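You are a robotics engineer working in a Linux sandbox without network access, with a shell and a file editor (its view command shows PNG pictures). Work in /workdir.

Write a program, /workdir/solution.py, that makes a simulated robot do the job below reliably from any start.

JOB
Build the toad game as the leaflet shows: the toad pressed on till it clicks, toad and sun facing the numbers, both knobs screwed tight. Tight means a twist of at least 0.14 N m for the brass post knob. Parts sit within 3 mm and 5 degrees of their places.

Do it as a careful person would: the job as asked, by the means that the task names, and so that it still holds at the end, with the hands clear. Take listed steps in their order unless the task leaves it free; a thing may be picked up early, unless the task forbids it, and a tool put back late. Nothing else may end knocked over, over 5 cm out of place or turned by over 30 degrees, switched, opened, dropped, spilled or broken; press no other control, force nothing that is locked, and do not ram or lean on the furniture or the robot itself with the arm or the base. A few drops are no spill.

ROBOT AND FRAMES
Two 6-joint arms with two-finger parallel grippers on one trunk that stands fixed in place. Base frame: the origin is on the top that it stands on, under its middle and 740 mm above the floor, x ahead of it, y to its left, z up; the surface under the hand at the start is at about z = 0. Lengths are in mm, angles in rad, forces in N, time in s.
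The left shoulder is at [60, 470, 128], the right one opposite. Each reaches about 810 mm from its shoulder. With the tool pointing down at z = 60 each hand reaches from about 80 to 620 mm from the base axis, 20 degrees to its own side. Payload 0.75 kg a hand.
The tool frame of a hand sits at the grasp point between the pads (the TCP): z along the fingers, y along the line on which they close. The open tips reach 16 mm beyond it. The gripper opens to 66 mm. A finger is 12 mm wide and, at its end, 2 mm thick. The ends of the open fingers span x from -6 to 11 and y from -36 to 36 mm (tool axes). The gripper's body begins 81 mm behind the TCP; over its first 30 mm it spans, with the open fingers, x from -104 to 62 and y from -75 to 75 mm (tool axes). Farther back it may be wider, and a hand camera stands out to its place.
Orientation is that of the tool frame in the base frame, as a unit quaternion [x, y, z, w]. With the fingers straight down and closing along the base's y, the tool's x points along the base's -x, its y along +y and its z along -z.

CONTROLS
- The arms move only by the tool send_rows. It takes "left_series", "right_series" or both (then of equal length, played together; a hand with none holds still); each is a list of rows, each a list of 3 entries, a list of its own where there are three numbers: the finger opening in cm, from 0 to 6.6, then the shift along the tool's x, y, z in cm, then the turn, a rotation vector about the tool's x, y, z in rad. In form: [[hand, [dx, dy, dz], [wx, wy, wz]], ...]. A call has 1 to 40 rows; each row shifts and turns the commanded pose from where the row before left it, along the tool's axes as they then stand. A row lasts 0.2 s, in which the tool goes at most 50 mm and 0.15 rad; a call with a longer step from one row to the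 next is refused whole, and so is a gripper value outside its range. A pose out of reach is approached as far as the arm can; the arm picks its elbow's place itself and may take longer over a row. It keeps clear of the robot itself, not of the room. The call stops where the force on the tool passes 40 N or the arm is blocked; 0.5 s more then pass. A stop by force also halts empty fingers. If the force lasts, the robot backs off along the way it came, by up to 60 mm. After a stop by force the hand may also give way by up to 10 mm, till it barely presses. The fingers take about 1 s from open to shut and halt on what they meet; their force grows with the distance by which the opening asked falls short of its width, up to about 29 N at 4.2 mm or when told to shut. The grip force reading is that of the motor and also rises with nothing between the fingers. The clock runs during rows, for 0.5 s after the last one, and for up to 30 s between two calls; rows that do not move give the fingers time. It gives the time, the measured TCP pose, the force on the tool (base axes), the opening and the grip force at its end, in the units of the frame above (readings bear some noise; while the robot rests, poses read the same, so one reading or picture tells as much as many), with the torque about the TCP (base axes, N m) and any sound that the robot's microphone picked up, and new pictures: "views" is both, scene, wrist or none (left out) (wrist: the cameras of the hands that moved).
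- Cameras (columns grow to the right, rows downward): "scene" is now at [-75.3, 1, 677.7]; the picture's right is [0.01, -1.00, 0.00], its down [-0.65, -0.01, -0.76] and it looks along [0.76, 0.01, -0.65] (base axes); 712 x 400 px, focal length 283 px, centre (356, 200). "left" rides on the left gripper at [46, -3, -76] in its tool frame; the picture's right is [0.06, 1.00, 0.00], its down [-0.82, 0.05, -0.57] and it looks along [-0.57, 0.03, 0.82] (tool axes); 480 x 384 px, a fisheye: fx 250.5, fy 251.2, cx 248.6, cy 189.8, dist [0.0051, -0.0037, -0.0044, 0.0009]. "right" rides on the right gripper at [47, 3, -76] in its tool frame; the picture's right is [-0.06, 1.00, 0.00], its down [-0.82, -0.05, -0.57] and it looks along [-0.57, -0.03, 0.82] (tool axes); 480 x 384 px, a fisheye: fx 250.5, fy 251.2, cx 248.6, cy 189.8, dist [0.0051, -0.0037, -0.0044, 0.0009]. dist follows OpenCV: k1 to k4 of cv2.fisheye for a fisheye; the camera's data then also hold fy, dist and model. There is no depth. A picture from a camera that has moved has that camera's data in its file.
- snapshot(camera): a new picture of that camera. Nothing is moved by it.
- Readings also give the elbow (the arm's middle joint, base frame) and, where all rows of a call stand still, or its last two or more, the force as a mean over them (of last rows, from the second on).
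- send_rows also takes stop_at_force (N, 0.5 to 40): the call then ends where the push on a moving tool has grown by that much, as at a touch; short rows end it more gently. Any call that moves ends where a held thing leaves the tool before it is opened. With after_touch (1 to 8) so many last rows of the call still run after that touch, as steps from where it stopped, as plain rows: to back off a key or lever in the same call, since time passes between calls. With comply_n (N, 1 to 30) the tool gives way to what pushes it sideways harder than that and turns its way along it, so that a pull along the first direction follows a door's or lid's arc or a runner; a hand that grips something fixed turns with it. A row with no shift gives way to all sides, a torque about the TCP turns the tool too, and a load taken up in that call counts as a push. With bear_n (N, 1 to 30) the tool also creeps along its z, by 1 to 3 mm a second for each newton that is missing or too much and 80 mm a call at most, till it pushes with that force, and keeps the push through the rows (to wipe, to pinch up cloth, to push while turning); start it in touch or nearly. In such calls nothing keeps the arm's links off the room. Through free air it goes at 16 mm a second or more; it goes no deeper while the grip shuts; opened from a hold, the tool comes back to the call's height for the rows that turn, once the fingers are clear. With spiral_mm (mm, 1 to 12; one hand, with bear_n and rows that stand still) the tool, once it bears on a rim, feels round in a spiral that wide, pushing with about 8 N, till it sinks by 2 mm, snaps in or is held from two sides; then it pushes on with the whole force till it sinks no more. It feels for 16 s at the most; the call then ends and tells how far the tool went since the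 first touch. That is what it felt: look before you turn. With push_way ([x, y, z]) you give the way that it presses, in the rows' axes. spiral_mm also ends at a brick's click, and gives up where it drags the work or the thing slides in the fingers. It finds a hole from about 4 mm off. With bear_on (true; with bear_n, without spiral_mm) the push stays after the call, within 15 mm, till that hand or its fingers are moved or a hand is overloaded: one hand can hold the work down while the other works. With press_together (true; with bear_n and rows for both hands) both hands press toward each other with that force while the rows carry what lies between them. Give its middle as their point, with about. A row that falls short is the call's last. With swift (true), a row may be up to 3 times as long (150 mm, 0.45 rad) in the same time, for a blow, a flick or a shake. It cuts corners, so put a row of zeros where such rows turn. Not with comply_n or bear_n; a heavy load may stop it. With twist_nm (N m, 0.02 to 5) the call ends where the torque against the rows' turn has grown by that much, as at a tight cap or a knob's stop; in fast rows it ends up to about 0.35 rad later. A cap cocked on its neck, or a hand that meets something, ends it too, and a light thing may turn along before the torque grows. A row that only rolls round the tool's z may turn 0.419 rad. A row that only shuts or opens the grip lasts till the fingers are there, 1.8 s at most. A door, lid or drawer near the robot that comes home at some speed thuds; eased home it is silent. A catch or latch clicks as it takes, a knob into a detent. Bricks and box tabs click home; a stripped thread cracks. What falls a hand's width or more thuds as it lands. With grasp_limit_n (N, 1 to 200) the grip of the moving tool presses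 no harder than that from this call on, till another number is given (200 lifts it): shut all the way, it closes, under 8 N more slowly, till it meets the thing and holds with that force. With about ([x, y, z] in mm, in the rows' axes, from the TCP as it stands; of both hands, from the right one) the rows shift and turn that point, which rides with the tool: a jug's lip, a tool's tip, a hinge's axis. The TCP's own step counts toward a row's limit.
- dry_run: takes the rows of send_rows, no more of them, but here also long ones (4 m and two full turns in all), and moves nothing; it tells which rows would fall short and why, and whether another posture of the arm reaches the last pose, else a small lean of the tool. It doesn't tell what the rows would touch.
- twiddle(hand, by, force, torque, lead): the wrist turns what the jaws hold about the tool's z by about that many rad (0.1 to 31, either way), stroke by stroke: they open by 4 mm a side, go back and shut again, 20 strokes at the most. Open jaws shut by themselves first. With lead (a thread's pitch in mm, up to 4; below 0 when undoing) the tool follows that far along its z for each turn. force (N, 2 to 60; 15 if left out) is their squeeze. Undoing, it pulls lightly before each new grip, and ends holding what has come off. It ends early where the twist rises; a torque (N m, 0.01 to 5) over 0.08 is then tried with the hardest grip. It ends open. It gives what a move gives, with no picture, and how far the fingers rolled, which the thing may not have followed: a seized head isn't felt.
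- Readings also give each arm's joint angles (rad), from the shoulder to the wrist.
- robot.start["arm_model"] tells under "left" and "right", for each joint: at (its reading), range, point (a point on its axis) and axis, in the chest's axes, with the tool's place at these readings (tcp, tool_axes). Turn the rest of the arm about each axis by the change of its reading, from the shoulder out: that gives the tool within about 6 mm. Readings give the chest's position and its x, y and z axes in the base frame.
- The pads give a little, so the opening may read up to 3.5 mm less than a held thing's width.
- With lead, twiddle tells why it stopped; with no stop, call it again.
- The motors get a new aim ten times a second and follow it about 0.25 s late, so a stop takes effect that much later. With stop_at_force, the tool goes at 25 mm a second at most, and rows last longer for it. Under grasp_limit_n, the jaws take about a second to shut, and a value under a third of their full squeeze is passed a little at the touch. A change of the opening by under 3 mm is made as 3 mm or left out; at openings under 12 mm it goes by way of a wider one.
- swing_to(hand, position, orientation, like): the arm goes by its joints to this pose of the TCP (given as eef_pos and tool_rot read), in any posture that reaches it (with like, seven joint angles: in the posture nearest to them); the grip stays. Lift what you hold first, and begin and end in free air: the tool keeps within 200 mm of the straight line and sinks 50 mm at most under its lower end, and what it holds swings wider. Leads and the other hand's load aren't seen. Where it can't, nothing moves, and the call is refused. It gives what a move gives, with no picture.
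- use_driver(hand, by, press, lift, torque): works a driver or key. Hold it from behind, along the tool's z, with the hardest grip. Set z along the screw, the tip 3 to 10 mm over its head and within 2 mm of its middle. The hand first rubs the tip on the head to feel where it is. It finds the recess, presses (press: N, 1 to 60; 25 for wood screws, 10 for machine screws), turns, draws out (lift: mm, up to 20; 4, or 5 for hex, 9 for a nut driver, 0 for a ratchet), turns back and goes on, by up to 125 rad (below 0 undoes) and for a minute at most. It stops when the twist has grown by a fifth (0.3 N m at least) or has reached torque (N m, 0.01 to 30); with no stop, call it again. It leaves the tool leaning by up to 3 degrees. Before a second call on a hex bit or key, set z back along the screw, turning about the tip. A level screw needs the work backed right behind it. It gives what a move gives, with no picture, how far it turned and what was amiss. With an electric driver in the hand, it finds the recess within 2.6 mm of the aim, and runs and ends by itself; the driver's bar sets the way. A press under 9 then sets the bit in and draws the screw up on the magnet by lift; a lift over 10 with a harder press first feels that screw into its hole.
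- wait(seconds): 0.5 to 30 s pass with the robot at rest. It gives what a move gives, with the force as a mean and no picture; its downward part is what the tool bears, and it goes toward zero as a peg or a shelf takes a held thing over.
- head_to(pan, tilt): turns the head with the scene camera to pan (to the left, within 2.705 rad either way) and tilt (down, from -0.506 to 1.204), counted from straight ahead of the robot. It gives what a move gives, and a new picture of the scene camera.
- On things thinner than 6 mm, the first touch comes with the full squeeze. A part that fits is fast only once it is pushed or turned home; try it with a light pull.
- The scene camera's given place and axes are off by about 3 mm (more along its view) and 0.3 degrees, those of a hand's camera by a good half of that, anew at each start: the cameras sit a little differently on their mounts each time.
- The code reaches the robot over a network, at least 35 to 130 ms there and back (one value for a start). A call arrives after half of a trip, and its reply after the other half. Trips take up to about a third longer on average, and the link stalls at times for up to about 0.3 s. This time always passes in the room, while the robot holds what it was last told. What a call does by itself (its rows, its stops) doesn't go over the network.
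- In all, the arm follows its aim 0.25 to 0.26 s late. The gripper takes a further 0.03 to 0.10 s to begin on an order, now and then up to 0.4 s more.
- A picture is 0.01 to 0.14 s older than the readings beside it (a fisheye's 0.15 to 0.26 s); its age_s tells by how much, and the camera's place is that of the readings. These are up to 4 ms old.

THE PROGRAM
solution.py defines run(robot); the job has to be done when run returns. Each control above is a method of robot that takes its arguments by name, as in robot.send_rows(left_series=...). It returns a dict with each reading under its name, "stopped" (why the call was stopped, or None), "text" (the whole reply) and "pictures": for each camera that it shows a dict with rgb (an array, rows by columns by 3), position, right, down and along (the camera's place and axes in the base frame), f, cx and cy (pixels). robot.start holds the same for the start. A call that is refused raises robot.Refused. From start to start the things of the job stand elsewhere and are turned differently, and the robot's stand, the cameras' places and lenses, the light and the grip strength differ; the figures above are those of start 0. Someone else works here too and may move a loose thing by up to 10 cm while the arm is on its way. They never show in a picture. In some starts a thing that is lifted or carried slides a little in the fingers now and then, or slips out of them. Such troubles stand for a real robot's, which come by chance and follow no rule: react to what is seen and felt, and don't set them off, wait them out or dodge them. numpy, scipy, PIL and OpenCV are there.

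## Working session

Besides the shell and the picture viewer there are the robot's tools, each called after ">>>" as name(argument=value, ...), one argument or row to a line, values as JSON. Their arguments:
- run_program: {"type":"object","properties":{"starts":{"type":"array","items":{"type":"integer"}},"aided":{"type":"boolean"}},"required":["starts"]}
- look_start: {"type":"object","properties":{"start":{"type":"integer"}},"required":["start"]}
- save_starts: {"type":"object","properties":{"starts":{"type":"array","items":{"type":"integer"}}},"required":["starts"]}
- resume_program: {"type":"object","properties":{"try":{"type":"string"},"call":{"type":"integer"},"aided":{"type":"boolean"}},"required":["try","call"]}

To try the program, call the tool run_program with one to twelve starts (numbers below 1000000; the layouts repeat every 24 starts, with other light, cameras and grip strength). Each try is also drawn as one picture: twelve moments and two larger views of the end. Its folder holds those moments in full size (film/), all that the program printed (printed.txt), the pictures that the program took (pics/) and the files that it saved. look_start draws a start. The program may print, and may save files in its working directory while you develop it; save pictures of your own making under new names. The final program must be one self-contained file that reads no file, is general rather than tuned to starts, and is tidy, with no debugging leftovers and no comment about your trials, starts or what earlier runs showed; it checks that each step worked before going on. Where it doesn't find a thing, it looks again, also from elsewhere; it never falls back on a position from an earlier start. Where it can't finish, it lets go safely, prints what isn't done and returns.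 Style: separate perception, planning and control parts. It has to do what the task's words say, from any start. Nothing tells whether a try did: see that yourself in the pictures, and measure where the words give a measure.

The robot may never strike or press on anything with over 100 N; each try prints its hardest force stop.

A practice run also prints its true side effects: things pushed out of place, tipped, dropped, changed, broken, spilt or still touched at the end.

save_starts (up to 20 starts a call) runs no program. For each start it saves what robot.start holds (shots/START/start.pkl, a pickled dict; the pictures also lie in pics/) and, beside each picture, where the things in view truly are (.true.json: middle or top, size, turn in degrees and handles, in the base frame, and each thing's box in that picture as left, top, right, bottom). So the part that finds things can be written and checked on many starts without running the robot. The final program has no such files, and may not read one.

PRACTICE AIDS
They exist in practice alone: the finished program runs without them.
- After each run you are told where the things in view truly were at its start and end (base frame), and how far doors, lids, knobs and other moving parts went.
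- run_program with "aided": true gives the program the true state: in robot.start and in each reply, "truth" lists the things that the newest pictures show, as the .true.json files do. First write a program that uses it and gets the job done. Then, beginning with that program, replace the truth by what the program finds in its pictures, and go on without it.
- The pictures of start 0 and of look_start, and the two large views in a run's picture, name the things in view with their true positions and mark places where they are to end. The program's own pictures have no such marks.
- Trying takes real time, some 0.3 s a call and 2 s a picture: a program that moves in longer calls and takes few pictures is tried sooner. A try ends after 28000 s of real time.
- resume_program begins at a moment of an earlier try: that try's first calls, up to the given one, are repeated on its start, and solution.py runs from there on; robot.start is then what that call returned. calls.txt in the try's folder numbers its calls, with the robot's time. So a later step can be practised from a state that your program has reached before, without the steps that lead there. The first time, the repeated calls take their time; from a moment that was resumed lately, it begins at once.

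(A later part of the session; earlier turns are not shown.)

```bash
cd /workdir; cat src/j_job.py; grep -n "class \|    def " src/i_skills.py
```

```text
# =============================================================================
# THE JOB
# =============================================================================
class Job:
    """The leaflet's steps in their order, each tried again when something goes wrong."""
    ATTEMPTS = 8

    def __init__(self, station, planner):
        self.scene, self.station, self.planner = station.scene, station, planner
        self.scout, self.hauler, self.fitter, self.fastener = (skills(station, planner) for skills in (Scout, Hauler, Fitter, Fastener))
        self.parts, self.site, self.unfastened = [], None, None
        self.open_places = {step.kind: list(step.places) for step in STEPS}

    def persist(self, action, *arguments):
        """Tries an action till it works; after each trouble the hands are taken clear first."""
        for attempt in range(self.ATTEMPTS):
            try:
                for arm in sorted(self.station.arms, key=lambda arm: arm.load is not None) if attempt else ():
                    self.fitter.withdraw(arm)
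                return action(*arguments)
            except Trouble as trouble:
                print(f"Trouble: {trouble}.")
        raise Trouble("there were too many troubles with one step")

    def survey(self):
        self.parts = self.scout.survey()
        self.site = self.planner.work_site()

    def set_cabinet(self):
        self.scout.check_table()
        self.hauler.place_cabinet(self.site)

    def choose(self, step):
        """The part and the place of a step that are easiest to bring together now."""
        def cost(pair):
            spot = Spot(base, base.T @ pair[1])
            return 0.0 if spot.seats(pair[0]) else Router(self.planner, pair[0]).route(spot.T, step.lips[0]).cost

        loose = [part for part in self.parts if part.kind == step.kind and not part.link.pinned]
        for part in loose:
            if part not in self.scene.things:
                self.scout.find_again(part)
        base = self.scene.one(step.base)
        pairs = list(itertools.product([part for part in loose if part.held] or loose, self.open_places[step.kind]))
        return min(pairs, key=cost) if len(pairs) > 1 else pairs[0]

    def put_in(self, step):
        """Puts one more part of a step into its place, unless it has dropped in there, and lets go of it."""
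        distance, angle = gap_between(self.scene.one("cabinet").T, self.site)
        if (distance > 25 or angle > 10 * DEG) and self.open_places["sun board"] and not any(arm.load for arm in self.station.arms):
            self.hauler.place_cabinet(self.site)
        part, place = self.choose(step)
        base, self.station.sounds = self.scene.one(step.base), ""
        spot = Spot(base, base.T @ place)
        if part.held or not spot.seats(part):
            spot = self.fitter.fetch(part, step, place)
            self.fitter.insert(part, spot, step.lips)
            if step.kind == "knob":
                self.fastener.start_knob(part, spot)
            else:
                self.fitter.let_go(part.carrier.arm, spot)
        if step.kind == "knob":
            self.fastener.thread(part, spot, spot.misses(part)[0, 2])
        else:
            self.fitter.check_seat(part, spot)
        self.unfastened = part, spot, place

    def build_in(self, step):
        """Builds in one more part of a step; a part that is in its place already only has to be made fast."""
        self.scout.check_table()
        if self.unfastened is None or self.unfastened[0] not in self.scene.things:
            self.unfastened = None
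            self.put_in(step)
        part, spot, place = self.unfastened
        if step.kind == "toad":
            self.fastener.press_toad(part)
        elif step.kind == "knob":
            self.fastener.screw(part, spot)
        self.open_places[step.kind] = [other for other in self.open_places[step.kind] if other is not place]
        self.unfastened = None

    def ferry(self, knob):
        """Takes a knob over the bare deck to the left arm's side, for later the boards stand in the way."""
        self.scout.check_table()
        if knob not in self.scene.things:
            self.scout.find_again(knob)
        self.fitter.fetch(knob, STEPS[-1], STEPS[-1].places[0], bearer=self.station.arms[0])
        self.fitter.rest(knob, self.planner.free_spot(knob.carrier.arm))

    def take_step(self, step):
        if step.kind == "toad":
            knobs, shoulder = [part for part in self.parts if part.kind == "knob"], self.station.arms[1].linkage.shoulder
            self.persist(self.ferry, max(knobs, key=lambda knob: norm(knob.middle - shoulder)))
        while self.open_places[step.kind]:
            self.persist(self.build_in, step)

    def build(self):
        self.persist(self.survey)
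        self.persist(self.set_cabinet)
        for step in STEPS:
            self.take_step(step)

    def clear_hands(self):
        """Sets down what is held, and takes both arms aside."""
        for arm in self.station.arms:
            self.fitter.withdraw(arm)
            if arm.load is not None:
                self.fitter.put_away(arm)
        for arm in self.station.arms:
            self.fitter.park(arm)


def run(robot):
    station = Station(robot, Scene())
    job = Job(station, Planner(station.scene, station.arms))
    for action in (job.build, functools.partial(job.persist, job.clear_hands)):
        try:
            action()
        except Trouble as trouble:
            print(f"Stopped: {trouble}.")
    undone = [f"{len(places)} x {kind}" for kind, places in job.open_places.items() if places]
    print("Not done: " + ", ".join(undone) + "." if undone else "The toad game is built.")
4:class Skills:
7:    def __init__(self, station, planner):
10:    def travel(self, arm, goal, make_room=True):
27:    def park(self, arm):
32:    def make_room(self, arm, poses, gap):
38:    def approach(self, arm, T, *later):
43:    def glide_to(self, arm, T, pace=16.0):
48:    def open_wide(self, arm):
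53:    def look_at(self, arm, thing, target, views, later=()):
62:    def let_go(self, arm, spot=None):
71:    def withdraw(self, arm):
81:class Scout(Skills):
85:    def survey(self):
97:    def overview(self):
111:    def calibrate(self, overview):
136:    def seek(self, things, area, views=(), fallen=False, looks=4):
154:    def discover(self, thing, area, views, fallen):
165:    def find_again(self, thing):
175:    def check_table(self):
177:        def doubtful(view):
190:class Hauler(Skills):
194:    def haul(self, track):
213:    def drag(self, track, grips):
235:    def place_cabinet(self, goal):
250:class Fitter(Skills):
254:    def check_sight(self, thing, views):
264:    def miss(self, thing, what):
270:    def take(self, thing, hold):
297:    def lift(self, arm):
302:    def lower(self, thing, T, pace=4.0):
309:    def check_room(self, thing, spot):
314:    def rest(self, thing, ground):
326:    def put_away(self, arm):
335:    def hand_over(self, thing, T, taker):
341:    def observe(self, thing, spot, height, count=2):
355:    def watch(self, thing, earlier=()):
365:    def aim(self, thing, spot, height, views, aside):
375:    def pass_lip(self, thing, spot, lip, views):
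387:    def insert(self, thing, spot, lips):
399:    def check_seat(self, thing, spot):
409:    def fetch(self, thing, step, place, bearer=None):
433:class Fastener(Skills):
437:    def clicked(self):
440:    def press_toad(self, toad):
460:    def thread(knob, spot, height):
465:    def start_knob(self, knob, spot):
482:    def tighten(self, arm, knob):
493:    def stroke(self, arm, knob, spot, gently):
517:    def screw(self, knob, spot):
```

```bash
cd /workdir; cat src/i_skills.py
```

```text
# =============================================================================
# CONTROL: skills, which join planning, motion and looking
# =============================================================================
class Skills:
    """The moves that all skills build on."""

    def __init__(self, station, planner):
        self.station, self.planner, self.scene, self.arms = station, planner, station.scene, station.arms

    def travel(self, arm, goal, make_room=True):
        """Takes an arm to a posture by a free path; the other arm is parked if it is in the way."""
        if arm.adrift:
            self.station.recentre(arm)
        path = self.planner.path(arm, goal)
        if path is None and make_room:
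            self.park(self.planner.other(arm))
            path = self.planner.path(arm, goal)
        if path is None:
            raise Trouble(f"the {arm.side} arm finds no free path")
        if joint_distance(arm.posture, goal) > 150:
            arm.unlearn()
        stopped = self.station.follow({arm: np.vstack([joint_line(a, b) for a, b in zip(path, path[1:])])})
        if stopped or joint_distance(arm.posture, goal) > 60:
            arm.adrift = True
            raise Trouble(f"the {arm.side} arm was stopped on its way")

    def park(self, arm):
        rest = arm.linkage.joints(shift(300, arm.linkage.shoulder[1], 240) @ turn(EY, math.pi))
        if joint_distance(rest, arm.posture) > 30:
            self.travel(arm, rest, make_room=False)

    def make_room(self, arm, poses, gap):
        """Parks the other arm if it is empty and nearer than a gap to where this one is to go."""
        other = self.planner.other(arm)
        if other.load is None and self.planner.elbow_room(arm, poses) < gap:
            self.park(other)

    def approach(self, arm, T, *later):
        """Takes a hand to a pose from which it will go straight on to later ones."""
        self.make_room(arm, later, 16)
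        self.travel(arm, arm.posture_for(T))

    def glide_to(self, arm, T, pace=16.0):
        self.make_room(arm, [T], min(5, self.planner.elbow_room(arm, [arm.T]) - 1))
        if self.station.follow({arm: self.station.line(arm, T)}, pace):
            raise Trouble(f"the {arm.side} hand met something")

    def open_wide(self, arm):
        """Takes the fingers of an empty hand out of its camera's way."""
        if arm.load is None and arm.asked < OPEN and self.planner.obstacles(arm).clearance(Figure(arm.linkage, OPEN), arm.posture)[0] > 4:
            self.station.set_fingers([arm], OPEN)

    def look_at(self, arm, thing, target, views, later=()):
        """Adds a view of a thing, from a new side of a point, to earlier ones, if the arm gets there."""
        self.open_wide(arm)
        posture = self.planner.watch_post(arm, thing, target, views, later)
        if posture is not None:
            self.travel(arm, posture, make_room=not thing.held)
            views.append(self.station.look(arm))
            self.scene.refine(views, COARSE_FIT)

    def let_go(self, arm, spot=None):
        """Opens a hand and draws it back; its load stays on a spot, or with the other hand."""
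        thing, arm.load = arm.load, None
        if spot is not None:
            thing.pass_to(spot.base, LEANING)
        self.station.relax(arm)
        self.station.set_fingers([arm], min(max(arm.asked, arm.opening + 14 * (arm.asked == 0)), OPEN))
        self.glide_to(arm, arm.T @ shift(z=-BACK_OFF))

    def withdraw(self, arm):
        """Takes a hand out from among the things, after something has gone wrong."""
        if arm.load is not None:
            self.station.relax(arm)
            if self.planner.obstacles().clearance(arm.figure(), arm.posture)[0] < 8:
                self.glide_to(arm, moved(arm.T, self.planner.rise(arm) * EZ), pace=8.0)
        elif arm.asked == 0 or self.planner.obstacles(arm).clearance(arm.figure(), arm.posture)[0] < 12:
            self.let_go(arm)


class Scout(Skills):
    """Finds the things."""
    HEAD_TILT = 0.93

    def survey(self):
        """Finds the large things, learns the robot's own errors from them, and looks for the small ones; returns all parts."""
        views = self.calibrate(self.overview())
        parts = self.scene.all("deck", *RACKS)
        for kinds in (("toad", "wheel", "knob", "knob"), ("bridge", "bridge")):
            area, things = HAUNTS[kinds[0]], [Thing(kind) for kind in kinds]
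            near = [view for view in views if view.shows_well(self.scene.spots(*area, 20)).mean() > 0.2]
            for thing in self.seek(things, area, near):
                thing.put(shift(*np.mean(area, axis=1)))
            parts += things
        return parts

    def overview(self):
        """Finds the large things in a view of the scene camera; if that fails, with the arms aside and the head turned otherwise."""
        for pan, tilt in ((0.0, 0.0), (0.0, -0.08), (0.12, 0.05), (-0.12, 0.05)):
            self.station.order("head_to", pan=pan, tilt=self.HEAD_TILT + tilt)
            view = self.station.look()
            try:
                self.scene.find_large_things(view)
                return view
            except Trouble as trouble:
                print(f"Trouble: {trouble}.")
            for arm in self.arms:
                self.travel(arm, arm.linkage.joints(shift(250, arm.linkage.shoulder[1], 340) @ turn(EY, math.pi)))
        raise Trouble("the large things were not found")

    def calibrate(self, overview):
        """Finds the errors of the joint readings and of the cameras' places from views of the large things."""
        views, cabinet = [overview], self.scene.one("cabinet")
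        loose = {thing.link: FLAT for thing in self.scene.all(*FURNITURE)}
        loose[overview.chain[1]] = (4.0, 0.4)
        for arm, tray in zip(self.arms, self.scene.all("board tray") + self.scene.all("deck")):
            loose.update({link: (1e-3, 3 * axis + 1e-4) for link, axis in zip(arm.errors, JOINT_AXES)})
            loose[arm.mount] = (0.45, 0.2)
            visited = []
            for landmark in (cabinet, cabinet, cabinet, tray, tray):
                visited.append(self.planner.viewpoint(arm, [landmark], (250, 300), 48, unlike=visited, tries=12))
                self.travel(arm, visited[-1])
                view = self.station.look(arm)
                view.free = {arm.drift: (arm.DRIFT_MM, arm.DRIFT_DEG)}
                arm.drift.set(np.eye(4))
                if self.scene.orient(view, landmark, arm.drift, 9 if len(visited) < 4 else 5) > 0.6:
                    views.append(view)
                    if landmark is cabinet:
                        self.scene.locate(cabinet, views[1:], combos(cabinet.T, turns(EZ, 180)), SETTLED, keep=2)
                    self.scene.refine(views, COARSE_FIT[2:], loose)
            if sum(arm.mount in view.chain for view in views) < 3:
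                raise Trouble(f"the {arm.side} hand's camera does not show the things as expected")
        self.station.head.set(overview.chain[1].T)
        return views

    def seek(self, things, area, views=(), fallen=False, looks=4):
        """Looks over an area, from more and more places, till some things are found; returns those that are not."""
        views, missing, unseen = list(views), list(things), self.scene.spots(*area, 20)
        for _ in range(looks):
            for view in views:
                unseen = unseen[~view.shows_well(unseen)]
            unseen = unseen if len(unseen) > 5 else self.scene.spots(*area, 20)
            arm = self.arms[int(unseen[:, 1].mean() < 0)]
            posture = self.planner.outlook(arm, unseen)
            if posture is None or not missing:
                break
            self.open_wide(arm)
            self.travel(arm, posture)
            views.append(self.station.look(arm))
            self.scene.refine(views[-1:], COARSE_FIT)
            missing = [thing for thing in missing if not self.discover(thing, area, views, fallen)]
        return missing

    def discover(self, thing, area, views, fallen):
        """Searches views for a thing; one that may lie anyhow has to show in a close view too."""
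        found = self.scene.search(thing, views, self.scene.spots(*area, 5), fallen)
        if found and fallen:
            try:
                self.look_at(self.arms[int(thing.middle[1] < 0)], thing, thing.middle, views)
            finally:
                self.scene.forget(thing)
            found = self.scene.search(thing, views, self.scene.spots(*area, 5), fallen)
        return found

    def find_again(self, thing):
        """Looks for a lost thing round the place where it was last, and then all over the table."""
        near = np.clip(thing.middle[:2, None] + (-130, 130), TABLE[:, :1], TABLE[:, 1:])
        tiles = itertools.product(*(zip(cuts, cuts[1:]) for cuts in (np.linspace(*TABLE[0], 3), np.linspace(*TABLE[1], 5))))
        areas = [near, *sorted(tiles, key=lambda tile: norm(np.mean(tile, axis=1) - thing.middle[:2]))]
        for k, area in enumerate(areas):
            if not self.seek([thing], area, [] if thing.kind in SMALL else [self.station.look()], True, 2 if k else 4):
                return
        raise Trouble(f"the {thing.kind} was not found")

    def check_table(self):
        """Makes sure that the large things stand where they are thought to, and finds those again that do not."""
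        def doubtful(view):
            self.scene.refine([view], COARSE_FIT)
            return [thing for thing in self.scene.all(*FURNITURE, "leaflet") if self.scene.evidence([view], thing)[0] < 0.5]

        if doubtful(self.station.look()):
            for arm in self.arms:
                self.park(arm)
            view = self.station.look()
            for thing in doubtful(view):
                if not self.scene.find_near(thing, view) and thing.kind == "cabinet":
                    raise Trouble("the cabinet was lost from sight")


class Hauler(Skills):
    """Slides the cabinet over the table."""
    MOST_LEAD, MOST_CREEP = np.array([25, 25, 0, 0, 0, 14 * DEG]), 10.0

    def haul(self, track):
        """Moves the hands, which hold the cabinet, along a track, led by as much as it trails, till a post has crept in the fingers."""
        station, cabinet = self.station, self.scene.one("cabinet")
        planned = [inv(track[0]) @ arm.linkage.tool(arm.posture) for arm in self.arms]
        holds = first = np.array([inv(cabinet.T) @ arm.T for arm in self.arms])
        course, lead = track[:1], np.zeros(6)
        for stretch in np.array_split(track[1:], math.ceil((len(track) - 1) / 4)):
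            course = np.vstack([course[-1:], stretch @ step_pose(lead)])
            stopped = station.follow({arm: arm.linkage.joints(course @ hold, limited=False) for arm, hold in zip(self.arms, planned)}, 16, free=False)
            middle = blend(*[arm.T for arm in self.arms] @ inv(holds), 0.5)
            cabinet.put(flat(*middle[:2, 3], yaw_of(middle)))
            self.scene.refine([station.look(arm) for arm in self.arms], COARSE_FIT, {cabinet.link: FLAT})
            holds = np.array([inv(cabinet.T) @ arm.T for arm in self.arms])
            lead = np.clip(lead + 0.8 * step_between(cabinet.T, stretch[-1]), -self.MOST_LEAD, self.MOST_LEAD)
            if stopped or np.abs(holds - first)[:, :2, 3].max() > self.MOST_CREEP:
                break
        for arm in self.arms:
            station.recentre(arm)

    def drag(self, track, grips):
        """Slides the cabinet along a track by two of its posts."""
        station, cabinet = self.station, self.scene.one("cabinet")
        hands = list(zip(self.arms, grips))
        station.set_fingers(self.arms, POST_OPENING)
        for arm, grip in hands:
            self.travel(arm, arm.posture_for(moved(cabinet.T @ grip, POST_RISE * EZ)))
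        views = [station.look(arm) for arm in self.arms]
        self.scene.refine(views, COARSE_FIT)
        if self.scene.evidence(views, cabinet)[0] < 0.55:
            return
        for rise in (POST_RISE - 5, POST_RISE - 15, 0):
            goals = {arm: arm.posture_for(moved(cabinet.T @ grip, rise * EZ)) for arm, grip in hands}
            stopped = station.follow({arm: np.linspace(arm.posture, goal, 8) for arm, goal in goals.items()}, 12)
            if stopped or rise == 0 and any(gap_between(arm.linkage.tool(goal), arm.linkage.tool(arm.posture))[0] > 8 for arm, goal in goals.items()):
                raise Trouble("a hand met the cabinet")
        station.set_fingers(self.arms, 0)
        if all(17 < arm.opening < 30 for arm in self.arms):
            self.haul(track)
        station.set_fingers(self.arms, POST_OPENING)
        station.follow({arm: np.linspace(arm.posture, arm.posture_for(moved(arm.T, POST_RISE * EZ)), 8) for arm in self.arms}, 16)

    def place_cabinet(self, goal):
        """Slides the cabinet to a pose, in as many pulls as that takes."""
        cabinet = self.scene.one("cabinet")
        for _ in range(10):
            distance, angle = gap_between(cabinet.T, goal)
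            if distance < 9 and angle < 4 * DEG:
                return
            self.drag(*self.planner.next_pull(goal))
            view = self.station.look()
            if not self.scene.find_near(cabinet, view):
                raise Trouble("the cabinet was lost from sight")
            self.scene.refine([view], COARSE_FIT, {thing.link: FLAT for thing in self.scene.all(*FURNITURE)})
        raise Trouble("the cabinet did not come to its place")


class Fitter(Skills):
    """Takes the parts and builds them in."""
    ASIDES = np.array([(0, 0, 0)] * 2 + [(side * x, side * y, 0) for x, y in ((0, 0.9), (0.9, 0.4), (0, 1.8), (1.8, -0.4)) for side in SIGNS])

    def check_sight(self, thing, views):
        """Fits a thing, and what is round it, to new views; it must show about where it is thought to be."""
        self.scene.refine(views, COARSE_FIT)
        edges = self.scene.evidence(views, thing)[0]
        if edges < 0.75 if thing.held else edges < 0.6 and thing.kind in SMALL:
            (self.scene.find_in_hand if thing.held else self.scene.find_close_by)(thing, views)
            self.scene.refine(views)
        edges, colours = self.scene.evidence(views, thing)
        return edges > 0.5 and edges + 0.5 * colours > 0.72

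    def miss(self, thing, what):
        """The trouble with a thing that was not there to be taken; one that lies about counts as lost."""
        if not thing.held:
            self.scene.forget(thing)
        return Trouble(f"the {thing.kind} {what}")

    def take(self, thing, hold):
        """Closes a hand on a thing, looking at it twice on the way in."""
        arm, grasp, station, views, planned = hold.arm, hold.grasp, self.station, [], Spot(None, thing.T)
        station.set_fingers([arm], grasp.gape)
        self.approach(arm, thing.T @ grasp.pose @ shift(z=-BACK_OFF), thing.T @ grasp.pose)
        for back in (22, 0):
            views.append(station.look(arm))
            if not self.check_sight(thing, views) or not self.scene.evidence(views[-1:], thing)[0] > 0.4:
                raise self.miss(thing, "is not where it was")
            if not thing.held and thing.kind in SMALL and np.abs(planned.misses(thing)[:, :2]).max() > 9:
                raise Trouble(f"the {thing.kind} lies otherwise than planned")
            miss = station.settle(arm, thing.T @ grasp.pose @ shift(z=-back), tolerance=1.5 if back else 0.8, tries=1 if back else 4)
        if miss > station.BLOCKED_MM:
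            thing.failed_grasps.append(grasp.pose)
            raise Trouble(f"the hand did not get round the {thing.kind}")
        station.set_fingers([arm], 0)
        if not 0.7 * grasp.width - 1.2 < arm.opening < grasp.width + 7:
            thing.failed_grasps.append(grasp.pose)
            station.set_fingers([arm], max(grasp.gape, min(arm.opening + 8, OPEN)))
            self.let_go(arm)
            raise self.miss(thing, "was not gripped")
        aside = (arm.T @ shift(y=apply(inv(arm.T) @ thing.T @ grasp.pose, PAD)[1]))[:3, 3] - arm.T[:3, 3]
        thing.put(moved(thing.T, -aside))
        thing.pass_to(Grip(arm), FAST)
        thing.carrier.square_up(thing)
        arm.load = thing

    def lift(self, arm):
        """Raises a hand straight up, till what it holds is clear of everything."""
        self.glide_to(arm, moved(arm.T, self.planner.rise(arm) * EZ))
        self.check_sight(arm.load, [self.station.look(arm)])

    def lower(self, thing, T, pace=4.0):
        """Lets a held thing down slowly, to where it may touch."""
        arm = thing.carrier.arm
        thing.carrier.renew()
        if self.station.follow({arm: self.station.line(arm, T)}, pace, free=False, exact=True):
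            raise Trouble(f"the {thing.kind} was stopped on its way down")

    def check_room(self, thing, spot):
        """Makes sure that the hand can still bring a thing, as it now sits in the fingers, down on a spot."""
        if not self.planner.has_room(thing.carrier.arm, spot.tool(thing, 0)):
            raise Trouble(f"the {thing.kind} sits askew in the hand")

    def rest(self, thing, ground):
        """Sets a held thing down."""
        arm = thing.carrier.arm
        self.approach(arm, ground.tool(thing, LIFT), ground.tool(thing, 0))
        self.observe(thing, ground, LIFT, count=1)
        self.check_room(thing, ground)
        self.station.settle(arm, ground.tool(thing, 8), tolerance=1.5, tries=2)
        self.lower(thing, ground.tool(thing, -2.5))
        self.let_go(arm, ground)
        thing.put(moved(ground.T, (thing.middle - apply(ground.T, thing.shape.centre)) * (1, 1, 0)))
        self.scene.set_down(thing)

    def put_away(self, arm):
        """Lets a load down on the bare table, as far as the hand gets, and lets go; how it then lies is not known."""
        thing, spot = arm.load, self.planner.free_spot(arm)
        height = next((height for height in span(0, 60, 3) if self.planner.has_room(arm, spot.tool(thing, height - 6))), 60)
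        self.approach(arm, spot.tool(thing, height + LIFT), spot.tool(thing, height))
        self.glide_to(arm, spot.tool(thing, height), pace=6.0)
        self.scene.forget(thing)
        self.let_go(arm)

    def hand_over(self, thing, T, taker):
        giver = thing.carrier.arm
        self.travel(giver, giver.posture_for(T @ inv(thing.in_hand)))
        self.take(thing, taker)
        self.let_go(giver)

    def observe(self, thing, spot, height, count=2):
        """Views of a held thing over its place: through its own hand's camera, and through the other's from so many sides."""
        arm = thing.carrier.arm
        views = [self.station.look(arm)]
        self.check_sight(thing, views)
        later = [arm.posture_for(spot.tool(thing, 0) @ shift(z=-back)) for back in (0, BACK_OFF)]
        for _ in range(count):
            self.look_at(self.planner.other(arm), thing, apply(spot.T, height * EZ), views, later)
        if not self.check_sight(thing, views):
            raise Trouble(f"the {thing.kind} has shifted in the hand")
        if spot.base is not None and self.scene.evidence(views, spot.base)[0] < 0.45:
            raise Trouble(f"the {spot.base.kind} is not where it was")
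        return views

    def watch(self, thing, earlier=()):
        """Looks through both hands' cameras, and fits what shows to these and to earlier views; returns the views that hold."""
        views = [self.station.look(arm) for arm in self.arms]
        self.scene.refine([*earlier, *views], COARSE_FIT[1:])
        if not thing.held or self.scene.evidence(views, thing)[0] > 0.48:
            return [*earlier, *views]
        if not self.check_sight(thing, views):
            raise Trouble(f"the {thing.kind} has shifted in the hand")
        return views

    def aim(self, thing, spot, height, views, aside):
        """Brings a held thing to a height over its place, as the cameras see it; returns the views so far."""
        for _ in range(4):
            self.check_room(thing, spot)
            self.station.settle(thing.carrier.arm, spot.tool(thing, height, aside), tolerance=0.55, tries=6)
            views = self.watch(thing, views)
            if np.abs(spot.misses(thing)[:, :2] - aside[:2]).max() < 0.9:
                break
        return views

    def pass_lip(self, thing, spot, lip, views):
        """Lowers a held thing past a height at which it may catch; where it does, it is raised and aimed anew."""
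        arm = thing.carrier.arm
        for aside in self.ASIDES:
            views = self.aim(thing, spot, lip + 3, views, aside)
            self.lower(thing, spot.tool(thing, lip - 7, aside))
            views = self.watch(thing)
            if spot.misses(thing)[:, 2].max() < lip - 3.5:
                return views
            self.glide_to(arm, spot.tool(thing, lip + 6), pace=8.0)
        raise Trouble(f"the {thing.kind} does not go in")

    def insert(self, thing, spot, lips):
        """Brings a held thing into its place, past the heights at which it may catch."""
        arm = thing.carrier.arm
        self.approach(arm, spot.tool(thing, lips[0] + 15), spot.tool(thing, 0))
        self.station.settle(arm, spot.tool(thing, lips[0] + 15), tolerance=1.5, tries=3)
        views = self.observe(thing, spot, lips[0] + 5)
        for lip in lips:
            views = self.pass_lip(thing, spot, lip, views)
        self.lower(thing, spot.tool(thing, 3.0 if thing.kind == "knob" else -2.5), pace=6.0)
        if spot.misses(thing)[:, 2].max() > 11:
            raise Trouble(f"the {thing.kind} stuck on its way in")

    def check_seat(self, thing, spot):
        """Looks whether a part that was let go sits in its place; it is then taken as built in."""
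        views = self.watch(thing)
        self.scene.locate(thing, views, np.array([thing.T, spot.T]), LEANING, keep=2)
        if not self.check_sight(thing, views):
            raise self.miss(thing, "is not where it was let go")
        if not spot.seats(thing):
            raise Trouble(f"the {thing.kind} does not sit in its place")
        thing.pin(Spot(spot.base, thing.T) if thing.kind == "wheel" else spot)

    def fetch(self, thing, step, place, bearer=None):
        """Gets a part, by whatever legs that takes, into a hand that can put it into a place, or into a bearer's; returns the spot."""
        base, last_way = self.scene.one(step.base), None
        for _ in range(12):
            route = Router(self.planner, thing).route(base.T @ place, step.lips[0], last_way)
            if not thing.held:
                hold = route.hold if route.cost < math.inf else Router(self.planner, thing, tight_grasps(thing.kind, self.planner.random)).any_hold()
                self.take(thing, hold)
                self.lift(hold.arm)
                continue
            if route.cost == math.inf:
                self.put_away(thing.carrier.arm)
                raise Trouble(f"there is no way to bring the {thing.kind} to its place")
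            if route.way == "fit" or route.way == "rest" and route.hold.arm is bearer:
                return Spot(base, thing.stand_for(route.target))
            if route.way == "rest":
                T = thing.stand_for(route.target)
                self.rest(thing, Spot(self.scene.ground(T[None, :3, 3])[1][0], T))
            else:
                self.hand_over(thing, route.target, route.taker)
            last_way = route.way
        raise Trouble(f"the {thing.kind} did not get into a hand that can fit it")


class Fastener(Skills):
    """Presses the toad on and screws the knobs down."""
    KNOB_GAPE, KNOB_GRIP_Z, THREAD_Z, TIGHT_NM, FLAT_TO_FLAT = 38.0, 20.5, 6.0, 0.21, 45 * DEG

    def clicked(self):
        return any(word in self.station.sounds for word in ("snap", "click"))

    def press_toad(self, toad):
        """Presses on the toad's back with the fingertips till it clicks."""
        station = self.station
        arm, tool = self.planner.press_post(toad)
        station.set_fingers([arm], 24)
        self.approach(arm, toad.T @ shift(z=30) @ tool, toad.T @ tool)
        self.scene.refine([station.look(arm)], COARSE_FIT)
        station.settle(arm, toad.T @ tool, tolerance=1.0, tries=4)
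        station.bear(arm, 30)
        for depth in (26, 34, 42):
            if not self.clicked():
                station.relax(arm)
                station.follow({arm: station.line(arm, moved(arm.T, -depth * EZ))}, 3.0, free=False)
        station.relax(arm)
        station.set_fingers([arm], 40)
        self.glide_to(arm, moved(arm.T, 35 * EZ))
        if not self.clicked():
            raise Trouble("the toad did not click")

    @staticmethod
    def thread(knob, spot, height):
        """Takes a knob as standing on its stud, at a height."""
        knob.pass_to(spot.base, THREADED)
        knob.put(spot.T @ shift(z=height))

    def start_knob(self, knob, spot):
        """Presses a knob, which is held on its stud, down and turns it; opens the hand once a light pull shows that the thread has taken."""
        arm, station = knob.carrier.arm, self.station
        angles = np.linspace(0, min(self.planner.roll_room(arm, knob, self.KNOB_GAPE)[1], 2.0), 14)
        axis = inv(arm.T) @ spot.T
        station.play({arm: arm.commanded @ axis @ shift(z=-2.5) @ turn(EZ, -angles) @ inv(axis)}, twist_nm=0.15)
        station.relax(arm)
        height = arm.T[2, 3]
        station.follow({arm: station.line(arm, moved(arm.T, 4.5 * EZ))}, 3.0, free=False)
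        if arm.T[2, 3] > height + 2.6:
            station.roll(arm, -angles[-1] - 0.2, 0.2)
            raise Trouble("the knob's thread did not take")
        station.relax(arm)
        arm.load = None
        self.thread(knob, spot, self.THREAD_Z)
        station.set_fingers([arm], self.KNOB_GAPE)

    def tighten(self, arm, knob):
        """Turns on in small steps, at most from one of the knob's flats to the next; returns whether the twist rose to that of a tight knob."""
        self.station.relax(arm)
        readings = 0
        for _ in span(0, min(self.planner.roll_room(arm, knob, self.KNOB_GAPE)[1] + 0.1, self.FLAT_TO_FLAT), 0.03):
            self.station.roll(arm, 0.03, 0.03)
            readings = readings + 1 if arm.twist > self.TIGHT_NM else 0
            if readings == 2:
                return True
        return False

    def stroke(self, arm, knob, spot, gently):
        """Turns the open hand back, by only one flat of the knob for a gentle stroke, grips anew and turns on; returns whether it became tight."""
        station = self.station
        station.roll(arm, -min(self.planner.roll_room(arm, knob, self.KNOB_GAPE)[0], self.FLAT_TO_FLAT + 0.1 if gently else math.inf), 0.41)
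        views = [station.look(arm)]
        self.scene.refine(views, COARSE_FIT)
        if self.scene.evidence(views, knob)[0] < 0.4:
            self.scene.forget(knob)
            raise Trouble("the knob is not on its stud")
        height, down = spot.misses(knob)[0, 2], turn(EY, math.pi)
        station.settle(arm, knob.T @ flat(0, 0, yaw_of(inv(knob.T) @ arm.T @ down), self.KNOB_GRIP_Z) @ down, tolerance=1.2, tries=2)
        station.set_fingers([arm], 0)
        if not 20 < arm.opening < 30:
            raise Trouble("the knob was not gripped")
        station.relax(arm)
        if height > self.THREAD_Z - 0.5:
            station.play({arm: [arm.commanded @ shift(z=3)]})
        room = self.planner.roll_room(arm, knob, self.KNOB_GAPE)[1] - 0.3
        stopped = station.roll(arm, *((0.4, 0.04) if gently else (room, 0.3 if height > 3 else 0.15)), twist_nm=0.12)
        tight = bool(stopped) and self.tighten(arm, knob)
        station.relax(arm)
        station.set_fingers([arm], self.KNOB_GAPE)
        return tight and height < 2.8

    def screw(self, knob, spot):
        """Screws a knob that stands on its stud down, till it has proved tight in two grips running."""
        arm = self.arms[int(spot.T[1, 3] < self.scene.one("cabinet").T[1, 3])]
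        self.park(self.planner.other(arm))
        if norm(apply(inv(knob.T), arm.T[:3, 3]) - self.KNOB_GRIP_Z * EZ) > 15:
            tools = combos(knob.T, shift(z=self.KNOB_GRIP_Z + BACK_OFF), turns(EZ, 30), turn(EY, math.pi))
            tool = tools[np.nanargmin(np.abs(arm.linkage.joints(tools)[:, 5]))]
            self.station.set_fingers([arm], self.KNOB_GAPE)
            self.travel(arm, arm.posture_for(tool))
            self.scene.refine([self.station.look(arm)], COARSE_FIT)
            self.glide_to(arm, tool @ shift(z=BACK_OFF - 6))
        tight = False
        for _ in range(14):
            was_tight, tight = tight, self.stroke(arm, knob, spot, gently=tight)
            if was_tight and tight:
                knob.pin(spot)
                return self.let_go(arm)
        raise Trouble("the knob did not become tight")
```

```bash
cd /workdir; cat src/h_station.py; cat tools/x_thr.py; cat tools/x_full.py
```

```text
# =============================================================================
# CONTROL: the arms and cameras
# =============================================================================
class Arm:
    """One arm: its readings, what is believed of its true pose, and what it holds.

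    The true pose follows from the read joint angles, their constant errors, and a drift that holds
    near the posture in which it was last seen. Postures are true joint angles.
    """
    # In rad: for each 100 mm of the hand's lever about a joint, and the least friction.
    SAG, DRAG, FRICTION = 1e-3 * np.array([(0, 4.1, 2.0, 9.0, 4.0, 0), (0, 2.6, 2.0, 0, 0, 0), (2.6, 4.0, 3.0, 2.0, 2.2, 2.5)])
    DRIFT_MM, DRIFT_DEG, DRIFT_REACH, DRIFT_SHARED = 2.0, 0.5, 350.0, 45.0

    def __init__(self, side, start):
        self.side = side
        self.linkage = Linkage(np.add(start["chest position"], start["arm_model"][side]["point"][1]))
        self.errors = [Link(np.eye(4)) for _ in JOINT_AXES]
        self.picture, self.commanded, self.adrift = Picture(start["pictures"][side]), self.reported(start), True
        self.nominal_mount = inv(self.commanded) @ self.picture.reported
        self.mount, self.drift = Link(self.nominal_mount), Link(np.eye(4))
        self.bias, self.ways = np.zeros(6), np.zeros(6)
        self.read, self.drift_origin, self.anchor = np.zeros(6), np.zeros(6), (np.zeros(6), np.eye(4))
        self.asked, self.load, self.tare, self._blinds = OPEN, None, np.eye(4), {}
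        self.note(start)
        self.sight_fingers()

    def sight_fingers(self):
        """Finds the camera's true place on the hand from the fingers' edges in its picture."""
        fingers = Item(Shape(finger_solids(self.opening), 1.5), [])
        matches = fit([(View(self.picture, [self.mount], [fingers]), fingers)], {self.mount: (2.5, 0.2)}, (11, 8, 5.6, *COARSE_FIT))
        self.mount.set(self.mount.T if support(matches) > 0.55 else self.nominal_mount)

    def reported(self, reply):
        return pose(Rotation.from_quat(reply[self.side + "_tool_rot"]).as_matrix(), reply[self.side + "_eef_pos"])

    def note(self, reply):
        self.opening, self.force = reply[self.side + "_grip_width"], np.array(reply[self.side + "_force"])
        self.reading = self.reported(reply)
        self.twist = -self.reading[:3, 2] @ reply[self.side + "_ft_torque"]
        self.note_pose(self.reading @ self.tare)

    def note_picture(self, picture):
        """The camera's place is given more finely than the tool's, so later readings are counted from it."""
        self.tare = inv(self.reading) @ picture.reported @ inv(self.nominal_mount)
        self.note_pose(self.reading @ self.tare)

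    def note_pose(self, T):
        read = self.linkage.joints(T, limited=False)
        if joint_distance(read, self.read) < 0.15:
            return
        drift, self.read = self.drift_at(read + self.offsets), read
        if joint_distance(self.posture, self.drift_origin) > self.DRIFT_SHARED:
            self.drift, self.drift_origin = Link(drift), self.posture
        joints = [Link(length @ turn(axis, angle)) for length, axis, angle in zip(self.linkage.lengths, JOINT_AXES, self.linkage.signs * read)]
        self.chain = [*itertools.chain(*zip(joints, self.errors)), Link(shift(z=HAND)), self.drift]

    @property
    def offsets(self):
        return self.linkage.signs * [rotvec(link.T) @ axis for link, axis in zip(self.errors, JOINT_AXES)]

    @property
    def posture(self):
        return self.read + self.offsets

    @property
    def T(self):
        return chain_pose(self.chain)

    def _kept(self, posture):
        return math.exp(-(joint_distance(posture, self.anchor[0]) / self.DRIFT_REACH) ** 2)

    def drift_at(self, posture):
        if self.drift.covariance.any():
            self.anchor = (self.posture, self.drift.T)
        return blend(np.eye(4), self.anchor[1], self._kept(posture))

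    @property
    def free(self):
        doubt = math.sqrt(1 - 0.85 * self._kept(self.posture) ** 2) if not self.drift.covariance.any() else 1.0
        return {self.drift: (self.DRIFT_MM * doubt, self.DRIFT_DEG * doubt)}

    def posture_for(self, T):
        """The posture that brings the tool truly to a pose."""
        rough = self.linkage.joints(T, limited=False)
        return self.linkage.joints(T @ inv(self.drift_at(rough)), limited=False)

    def miss(self, T):
        """How far the pads are from where a pose of the tool has them; or the foot of a load, whose height counts less."""
        if self.load is None:
            return max(norm(apply(self.T, PAD) - apply(T, PAD)), 60 * gap_between(self.T, T)[1])
        marks = apply(self.load.in_hand, self.load.shape.marks)
        return np.abs((apply(self.T, marks) - apply(T, marks)) * (1, 1, 0.35)).max()

    def figure(self, without=()):
        opening = max(self.opening, self.asked)
        if self.load is None or self.load in without:
            return Figure(self.linkage, opening)
        return Figure(self.linkage, opening, self.load.shape, self.load.in_hand)

    def items(self):
        hand = hand_shape(2 * round(self.opening / 2))
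        return [Item(UPPER_ARM_SHAPE, self.chain[:4]), Item(FOREARM_SHAPE, self.chain[:6]), Item(hand, self.chain)]

    def blind(self):
        """Where the fingers stand in the picture of the hand's camera."""
        key = round(self.opening)
        if key not in self._blinds:
            fingers = Item(Shape(finger_solids(key), 8.0), [])
            depth = View(self.picture, [self.mount]).depth_map([fingers], step=2)
            self._blinds[key] = cv2.dilate(np.isfinite(depth).astype(np.uint8), np.ones((9, 9), np.uint8))
        return self._blinds[key]

    def lags(self, postures):
        """How far gravity draws each joint beyond its command, and how far friction holds it back."""
        frames = self.linkage.frames(postures)
        hand = frames[5][..., :3, 3] + 70 * frames[5][..., :3, 2]
        levers = self.linkage.signs * np.stack([np.sum(np.cross(EZ, hand - T[..., :3, 3]) * (T[..., :3, :3] @ axis), axis=-1)
                                                for T, axis in zip(frames, JOINT_AXES)], axis=-1) / 100
        return self.SAG * levers + self.bias, np.maximum(self.DRAG * np.abs(levers), self.FRICTION)

    @property
    def slack(self):
        """The joint angles to command so that the arm stays where it is without strain."""
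        return self.read - self.lags(self.read)[0]

    def commands(self, postures):
        """The poses to command so that the joints, which lag by their friction, pass through these postures."""
        lag = self.read - self.linkage.joints(self.commanded, limited=False)
        rest, self.ways, course = self.read, np.zeros(6), []
        for goal, sag, friction in zip(postures - self.offsets, *self.lags(postures)):
            moving = np.abs(goal - rest) * JOINT_WEIGHT > 0.15
            self.ways = np.where(moving, np.sign(goal - rest), self.ways)
            lag = np.where(moving, sag - self.ways * friction, lag)
            rest = np.where(moving, goal, rest)
            course.append(rest - lag)
        return self.linkage.tool(np.array(course))

    def learn(self, goal):
        """Corrects the joints' lags by how far a free move has missed its goal."""
        self.bias = self.bias + 0.25 * np.clip(self.posture - goal, -0.012, 0.012) * np.abs(self.ways)

    def unlearn(self):
        """Keeps only so much of that correction as holds in any posture."""
        self.bias = np.clip(self.bias, -0.006, 0.006)


def eased(effort):
    """The shares of a move that are done after each row, for a move that would take so many rows at full pace."""
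    count = max(1, math.floor(effort))
    while True:
        k = np.arange(count)
        speeds = np.minimum(1, np.minimum(k + 1, count - k) / 3)
        if speeds.sum() >= effort:
            return np.cumsum(speeds) / speeds.sum()
        count += 1


class Station:
    """The robot: it plays motions and takes views."""
    MM_PER_RAD, CALM_S, BLOCKED_MM = 290.0, 0.5, 4.0

    def __init__(self, robot, scene):
        self.robot, self.scene = robot, scene
        self.arms = [Arm(side, robot.start) for side in ("left", "right")]
        self.head, self.whites, self.swaying, self.sounds = Link(np.eye(4)), {}, False, ""

    def order(self, control, **arguments):
        """Calls a control of the robot and notes its readings."""
        try:
            reply = getattr(self.robot, control)(**arguments)
        except self.robot.Refused as refusal:
            raise Trouble(f"the robot refused {control}: {refusal}") from None
        self.swaying = True
        self.sounds += "".join(line for line in reply["text"].splitlines() if line.startswith("heard"))
        for arm in self.arms:
            arm.note(reply)
        return reply

    def check_loads(self):
        """Notices when the fingers have lost what they held."""
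        for arm in self.arms:
            thing = arm.load
            if thing is not None and thing.held and thing.carrier.arm is arm and arm.opening < 0.4 * thing.carrier.width:
                self.scene.forget(thing)
                arm.load = None
                raise Trouble(f"the {thing.kind} slipped out of the {arm.side} hand")

    def look(self, arm=None):
        """A view through a hand's camera, or through the scene camera."""
        camera = "scene" if arm is None else arm.side
        if self.swaying or any(other.load for other in self.arms):
            self.order("wait", seconds=self.CALM_S)
            self.swaying = False
            self.check_loads()
        picture = Picture(self.robot.snapshot(camera=camera)["pictures"][camera])
        if arm is not None:
            arm.note_picture(picture)
        items = [thing.as_now() for thing in self.scene.things]
        items += [item for other in self.arms if other is not arm for item in other.items()]
        if arm is None:
            view = View(picture, [Link(picture.reported), Link(self.head.T)], items)
            view.free = {view.chain[1]: (1.0, 0.1)}
        else:
            view = View(picture, arm.chain + [arm.mount], items, arm.blind(), arm.free)
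            if not arm.drift.covariance.any():
                self.scene.align(view, arm.drift)
        picture.white = self.whites.get(camera, picture.white)
        self.scene.balance(view)
        self.whites[camera] = picture.white
        return view

    def play(self, courses, **options):
        """Commands the arms through poses, one a row if they are near enough; returns why they stopped short, if they did."""
        def steps(arm, poses):
            return np.round([step_between(A, B) for A, B in zip([arm.commanded, *poses], poses)], 9)

        def rows_needed(step):
            return int(max(norm(step[:3]) / 49, norm(step[3:]) / (0.147 if step[:5].any() else 0.415))) + 1

        counts = np.max([[rows_needed(step) for step in steps(arm, course)] for arm, course in courses.items()], axis=0)
        series = {arm: steps(arm, [blend(A, B, (k + 1) / count) for A, B, count in zip([arm.commanded, *course], course, counts)
                                   for k in range(count)]) for arm, course in courses.items()}
        for first in range(0, counts.sum(), 40):
            rows = {arm.side + "_series": [[arm.asked / 10, (step[:3] / 10).tolist(), step[3:].tolist()] for step in rows[first:first + 40]]
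                    for arm, rows in series.items()}
            reply = self.order("send_rows", **rows, **options)
            if reply["stopped"]:
                break
        for arm, course in courses.items():
            arm.commanded, arm.adrift = (arm.reported(reply), True) if reply["stopped"] else (course[-1], arm.adrift)
        self.check_loads()
        return reply["stopped"]

    def roll(self, arm, angle, pace, **options):
        """Turns a hand about its own axis, at a pace in rad a row; returns why it stopped short, if it did."""
        angles = np.linspace(0, angle, math.ceil(abs(angle) / pace) + 1)[1:]
        return self.play({arm: arm.commanded @ turn(EZ, angles)}, **options)

    def swing(self, arm, T):
        """Commands an arm by its joints to a near pose, which it follows more exactly than a row."""
        like = np.insert(arm.linkage.joints(T, limited=False), 2, 0)
        reply = self.order("swing_to", hand=arm.side, position=T[:3, 3].tolist(), like=like.tolist(),
                           orientation=Rotation.from_matrix(T[:3, :3]).as_quat().tolist())
        arm.commanded, arm.adrift = (arm.reported(reply), True) if reply["stopped"] else (T, False)
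        return reply["stopped"]

    def creep(self, courses):
        """Like play, but one pose after the other by the joints, as far as the robot allows that."""
        for arm, course in courses.items():
            for T in course:
                try:
                    stopped = self.swing(arm, T)
                except Trouble:
                    stopped = self.play({arm: [T]})
                self.check_loads()
                if stopped:
                    return stopped
        return None

    def recentre(self, arm):
        """Makes the commanded pose known again, at one in which the arm stays without strain."""
        arm.adrift = False
        self.swing(arm, arm.linkage.tool(arm.slack))

    def follow(self, paths, pace=32.0, free=True, exact=False):
        """Moves the arms along closely spaced postures, at a pace in mm a row; returns why they stopped short."""
        efforts = []
        for arm, path in paths.items():
            tools = arm.linkage.tool(path)
            angles = Rotation.from_matrix((inv(tools[:-1]) @ tools[1:])[:, :3, :3]).magnitude()
            efforts += [np.linalg.norm(np.diff(tools[:, :3, 3], axis=0), axis=1), angles * self.MM_PER_RAD]
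        marks = np.r_[0, np.cumsum(np.max(efforts, axis=0) + 1e-6)] / pace
        times = eased(marks[-1]) * marks[-1]
        courses = {arm: arm.commands(np.array([np.interp(times, marks, joint) for joint in path.T]).T) for arm, path in paths.items()}
        stopped = self.creep(courses) if exact else self.play(courses)
        for arm, path in paths.items() if free and not stopped else ():
            arm.learn(path[-1])
        return stopped

    def line(self, arm, T):
        """Postures along which the tool goes straight from where it is to a pose."""
        distance, angle = gap_between(arm.T, T)
        start, goal = arm.linkage.tool(arm.posture), arm.linkage.tool(arm.posture_for(T))
        shares = np.linspace(0, 1, 2 + int(max(distance, angle * self.MM_PER_RAD) / 5))
        return arm.linkage.joints(np.array([blend(start, goal, share) for share in shares]), limited=False)

    def settle(self, arm, T, tolerance, tries):
        """Brings the tool straight to a pose, and corrects till it is there; returns by how much it misses."""
        for _ in range(tries):
            if arm.miss(T) < tolerance:
                break
            if self.follow({arm: self.line(arm, T)}, pace=16.0, exact=gap_between(arm.T, T)[0] < 7):
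                raise Trouble(f"the {arm.side} hand met something")
        if arm.miss(T) > self.BLOCKED_MM:
            arm.unlearn()
        return arm.miss(T)

    def relax(self, arm):
        """Takes the strain off a hand that presses on something, without moving it."""
        if arm.adrift:
            self.recentre(arm)
        else:
            self.play({arm: [arm.linkage.tool(arm.slack)]})

    def bear(self, arm, force, rows=10, **options):
        """Pushes straight down with a force."""
        self.play({arm: [arm.commanded] * rows}, bear_n=force, push_way=(-arm.T[2, :3]).tolist(), **options)
        arm.adrift = True

    def set_fingers(self, arms, opening):
        for arm in arms:
            arm.asked = opening
        self.play({arm: [arm.commanded] for arm in arms})
verbose(); Job.ATTEMPTS=5
N=[0]
def spoil(s,knob,spot):
    N[0]+=1; arm=knob.carrier.arm
    if N[0]==1:
        s.station.relax(arm); s.station.settle(arm,spot.tool(knob,12),0.5,3); log('SPOILT',MS(spot,knob))
    if N[0]==2:
        s.station.relax(arm); s.glide_to(arm,spot.tool(knob,20)); s.glide_to(arm,moved(spot.tool(knob,20),np.array([62,-34,0]))); s.glide_to(arm,moved(arm.T,np.array([0,0,-6]))); log('DROP')
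        s.station.set_fingers([arm],38); arm.load=None; s.scene.forget(knob); s.station.order('wait',seconds=2); s.station.look(arm); log([t for t in truth() if 'knob' in t['name']]); raise Trouble('dropped')
wrap_method(Fastener,'start_knob',before=spoil)
@guarded
def run(robot):
    J=resume(robot,'057_start231/c1090'); finish(J,True); TR('knob')
verbose(); Job.ATTEMPTS=6
@guarded
def run(robot): finish(fresh(robot))
```

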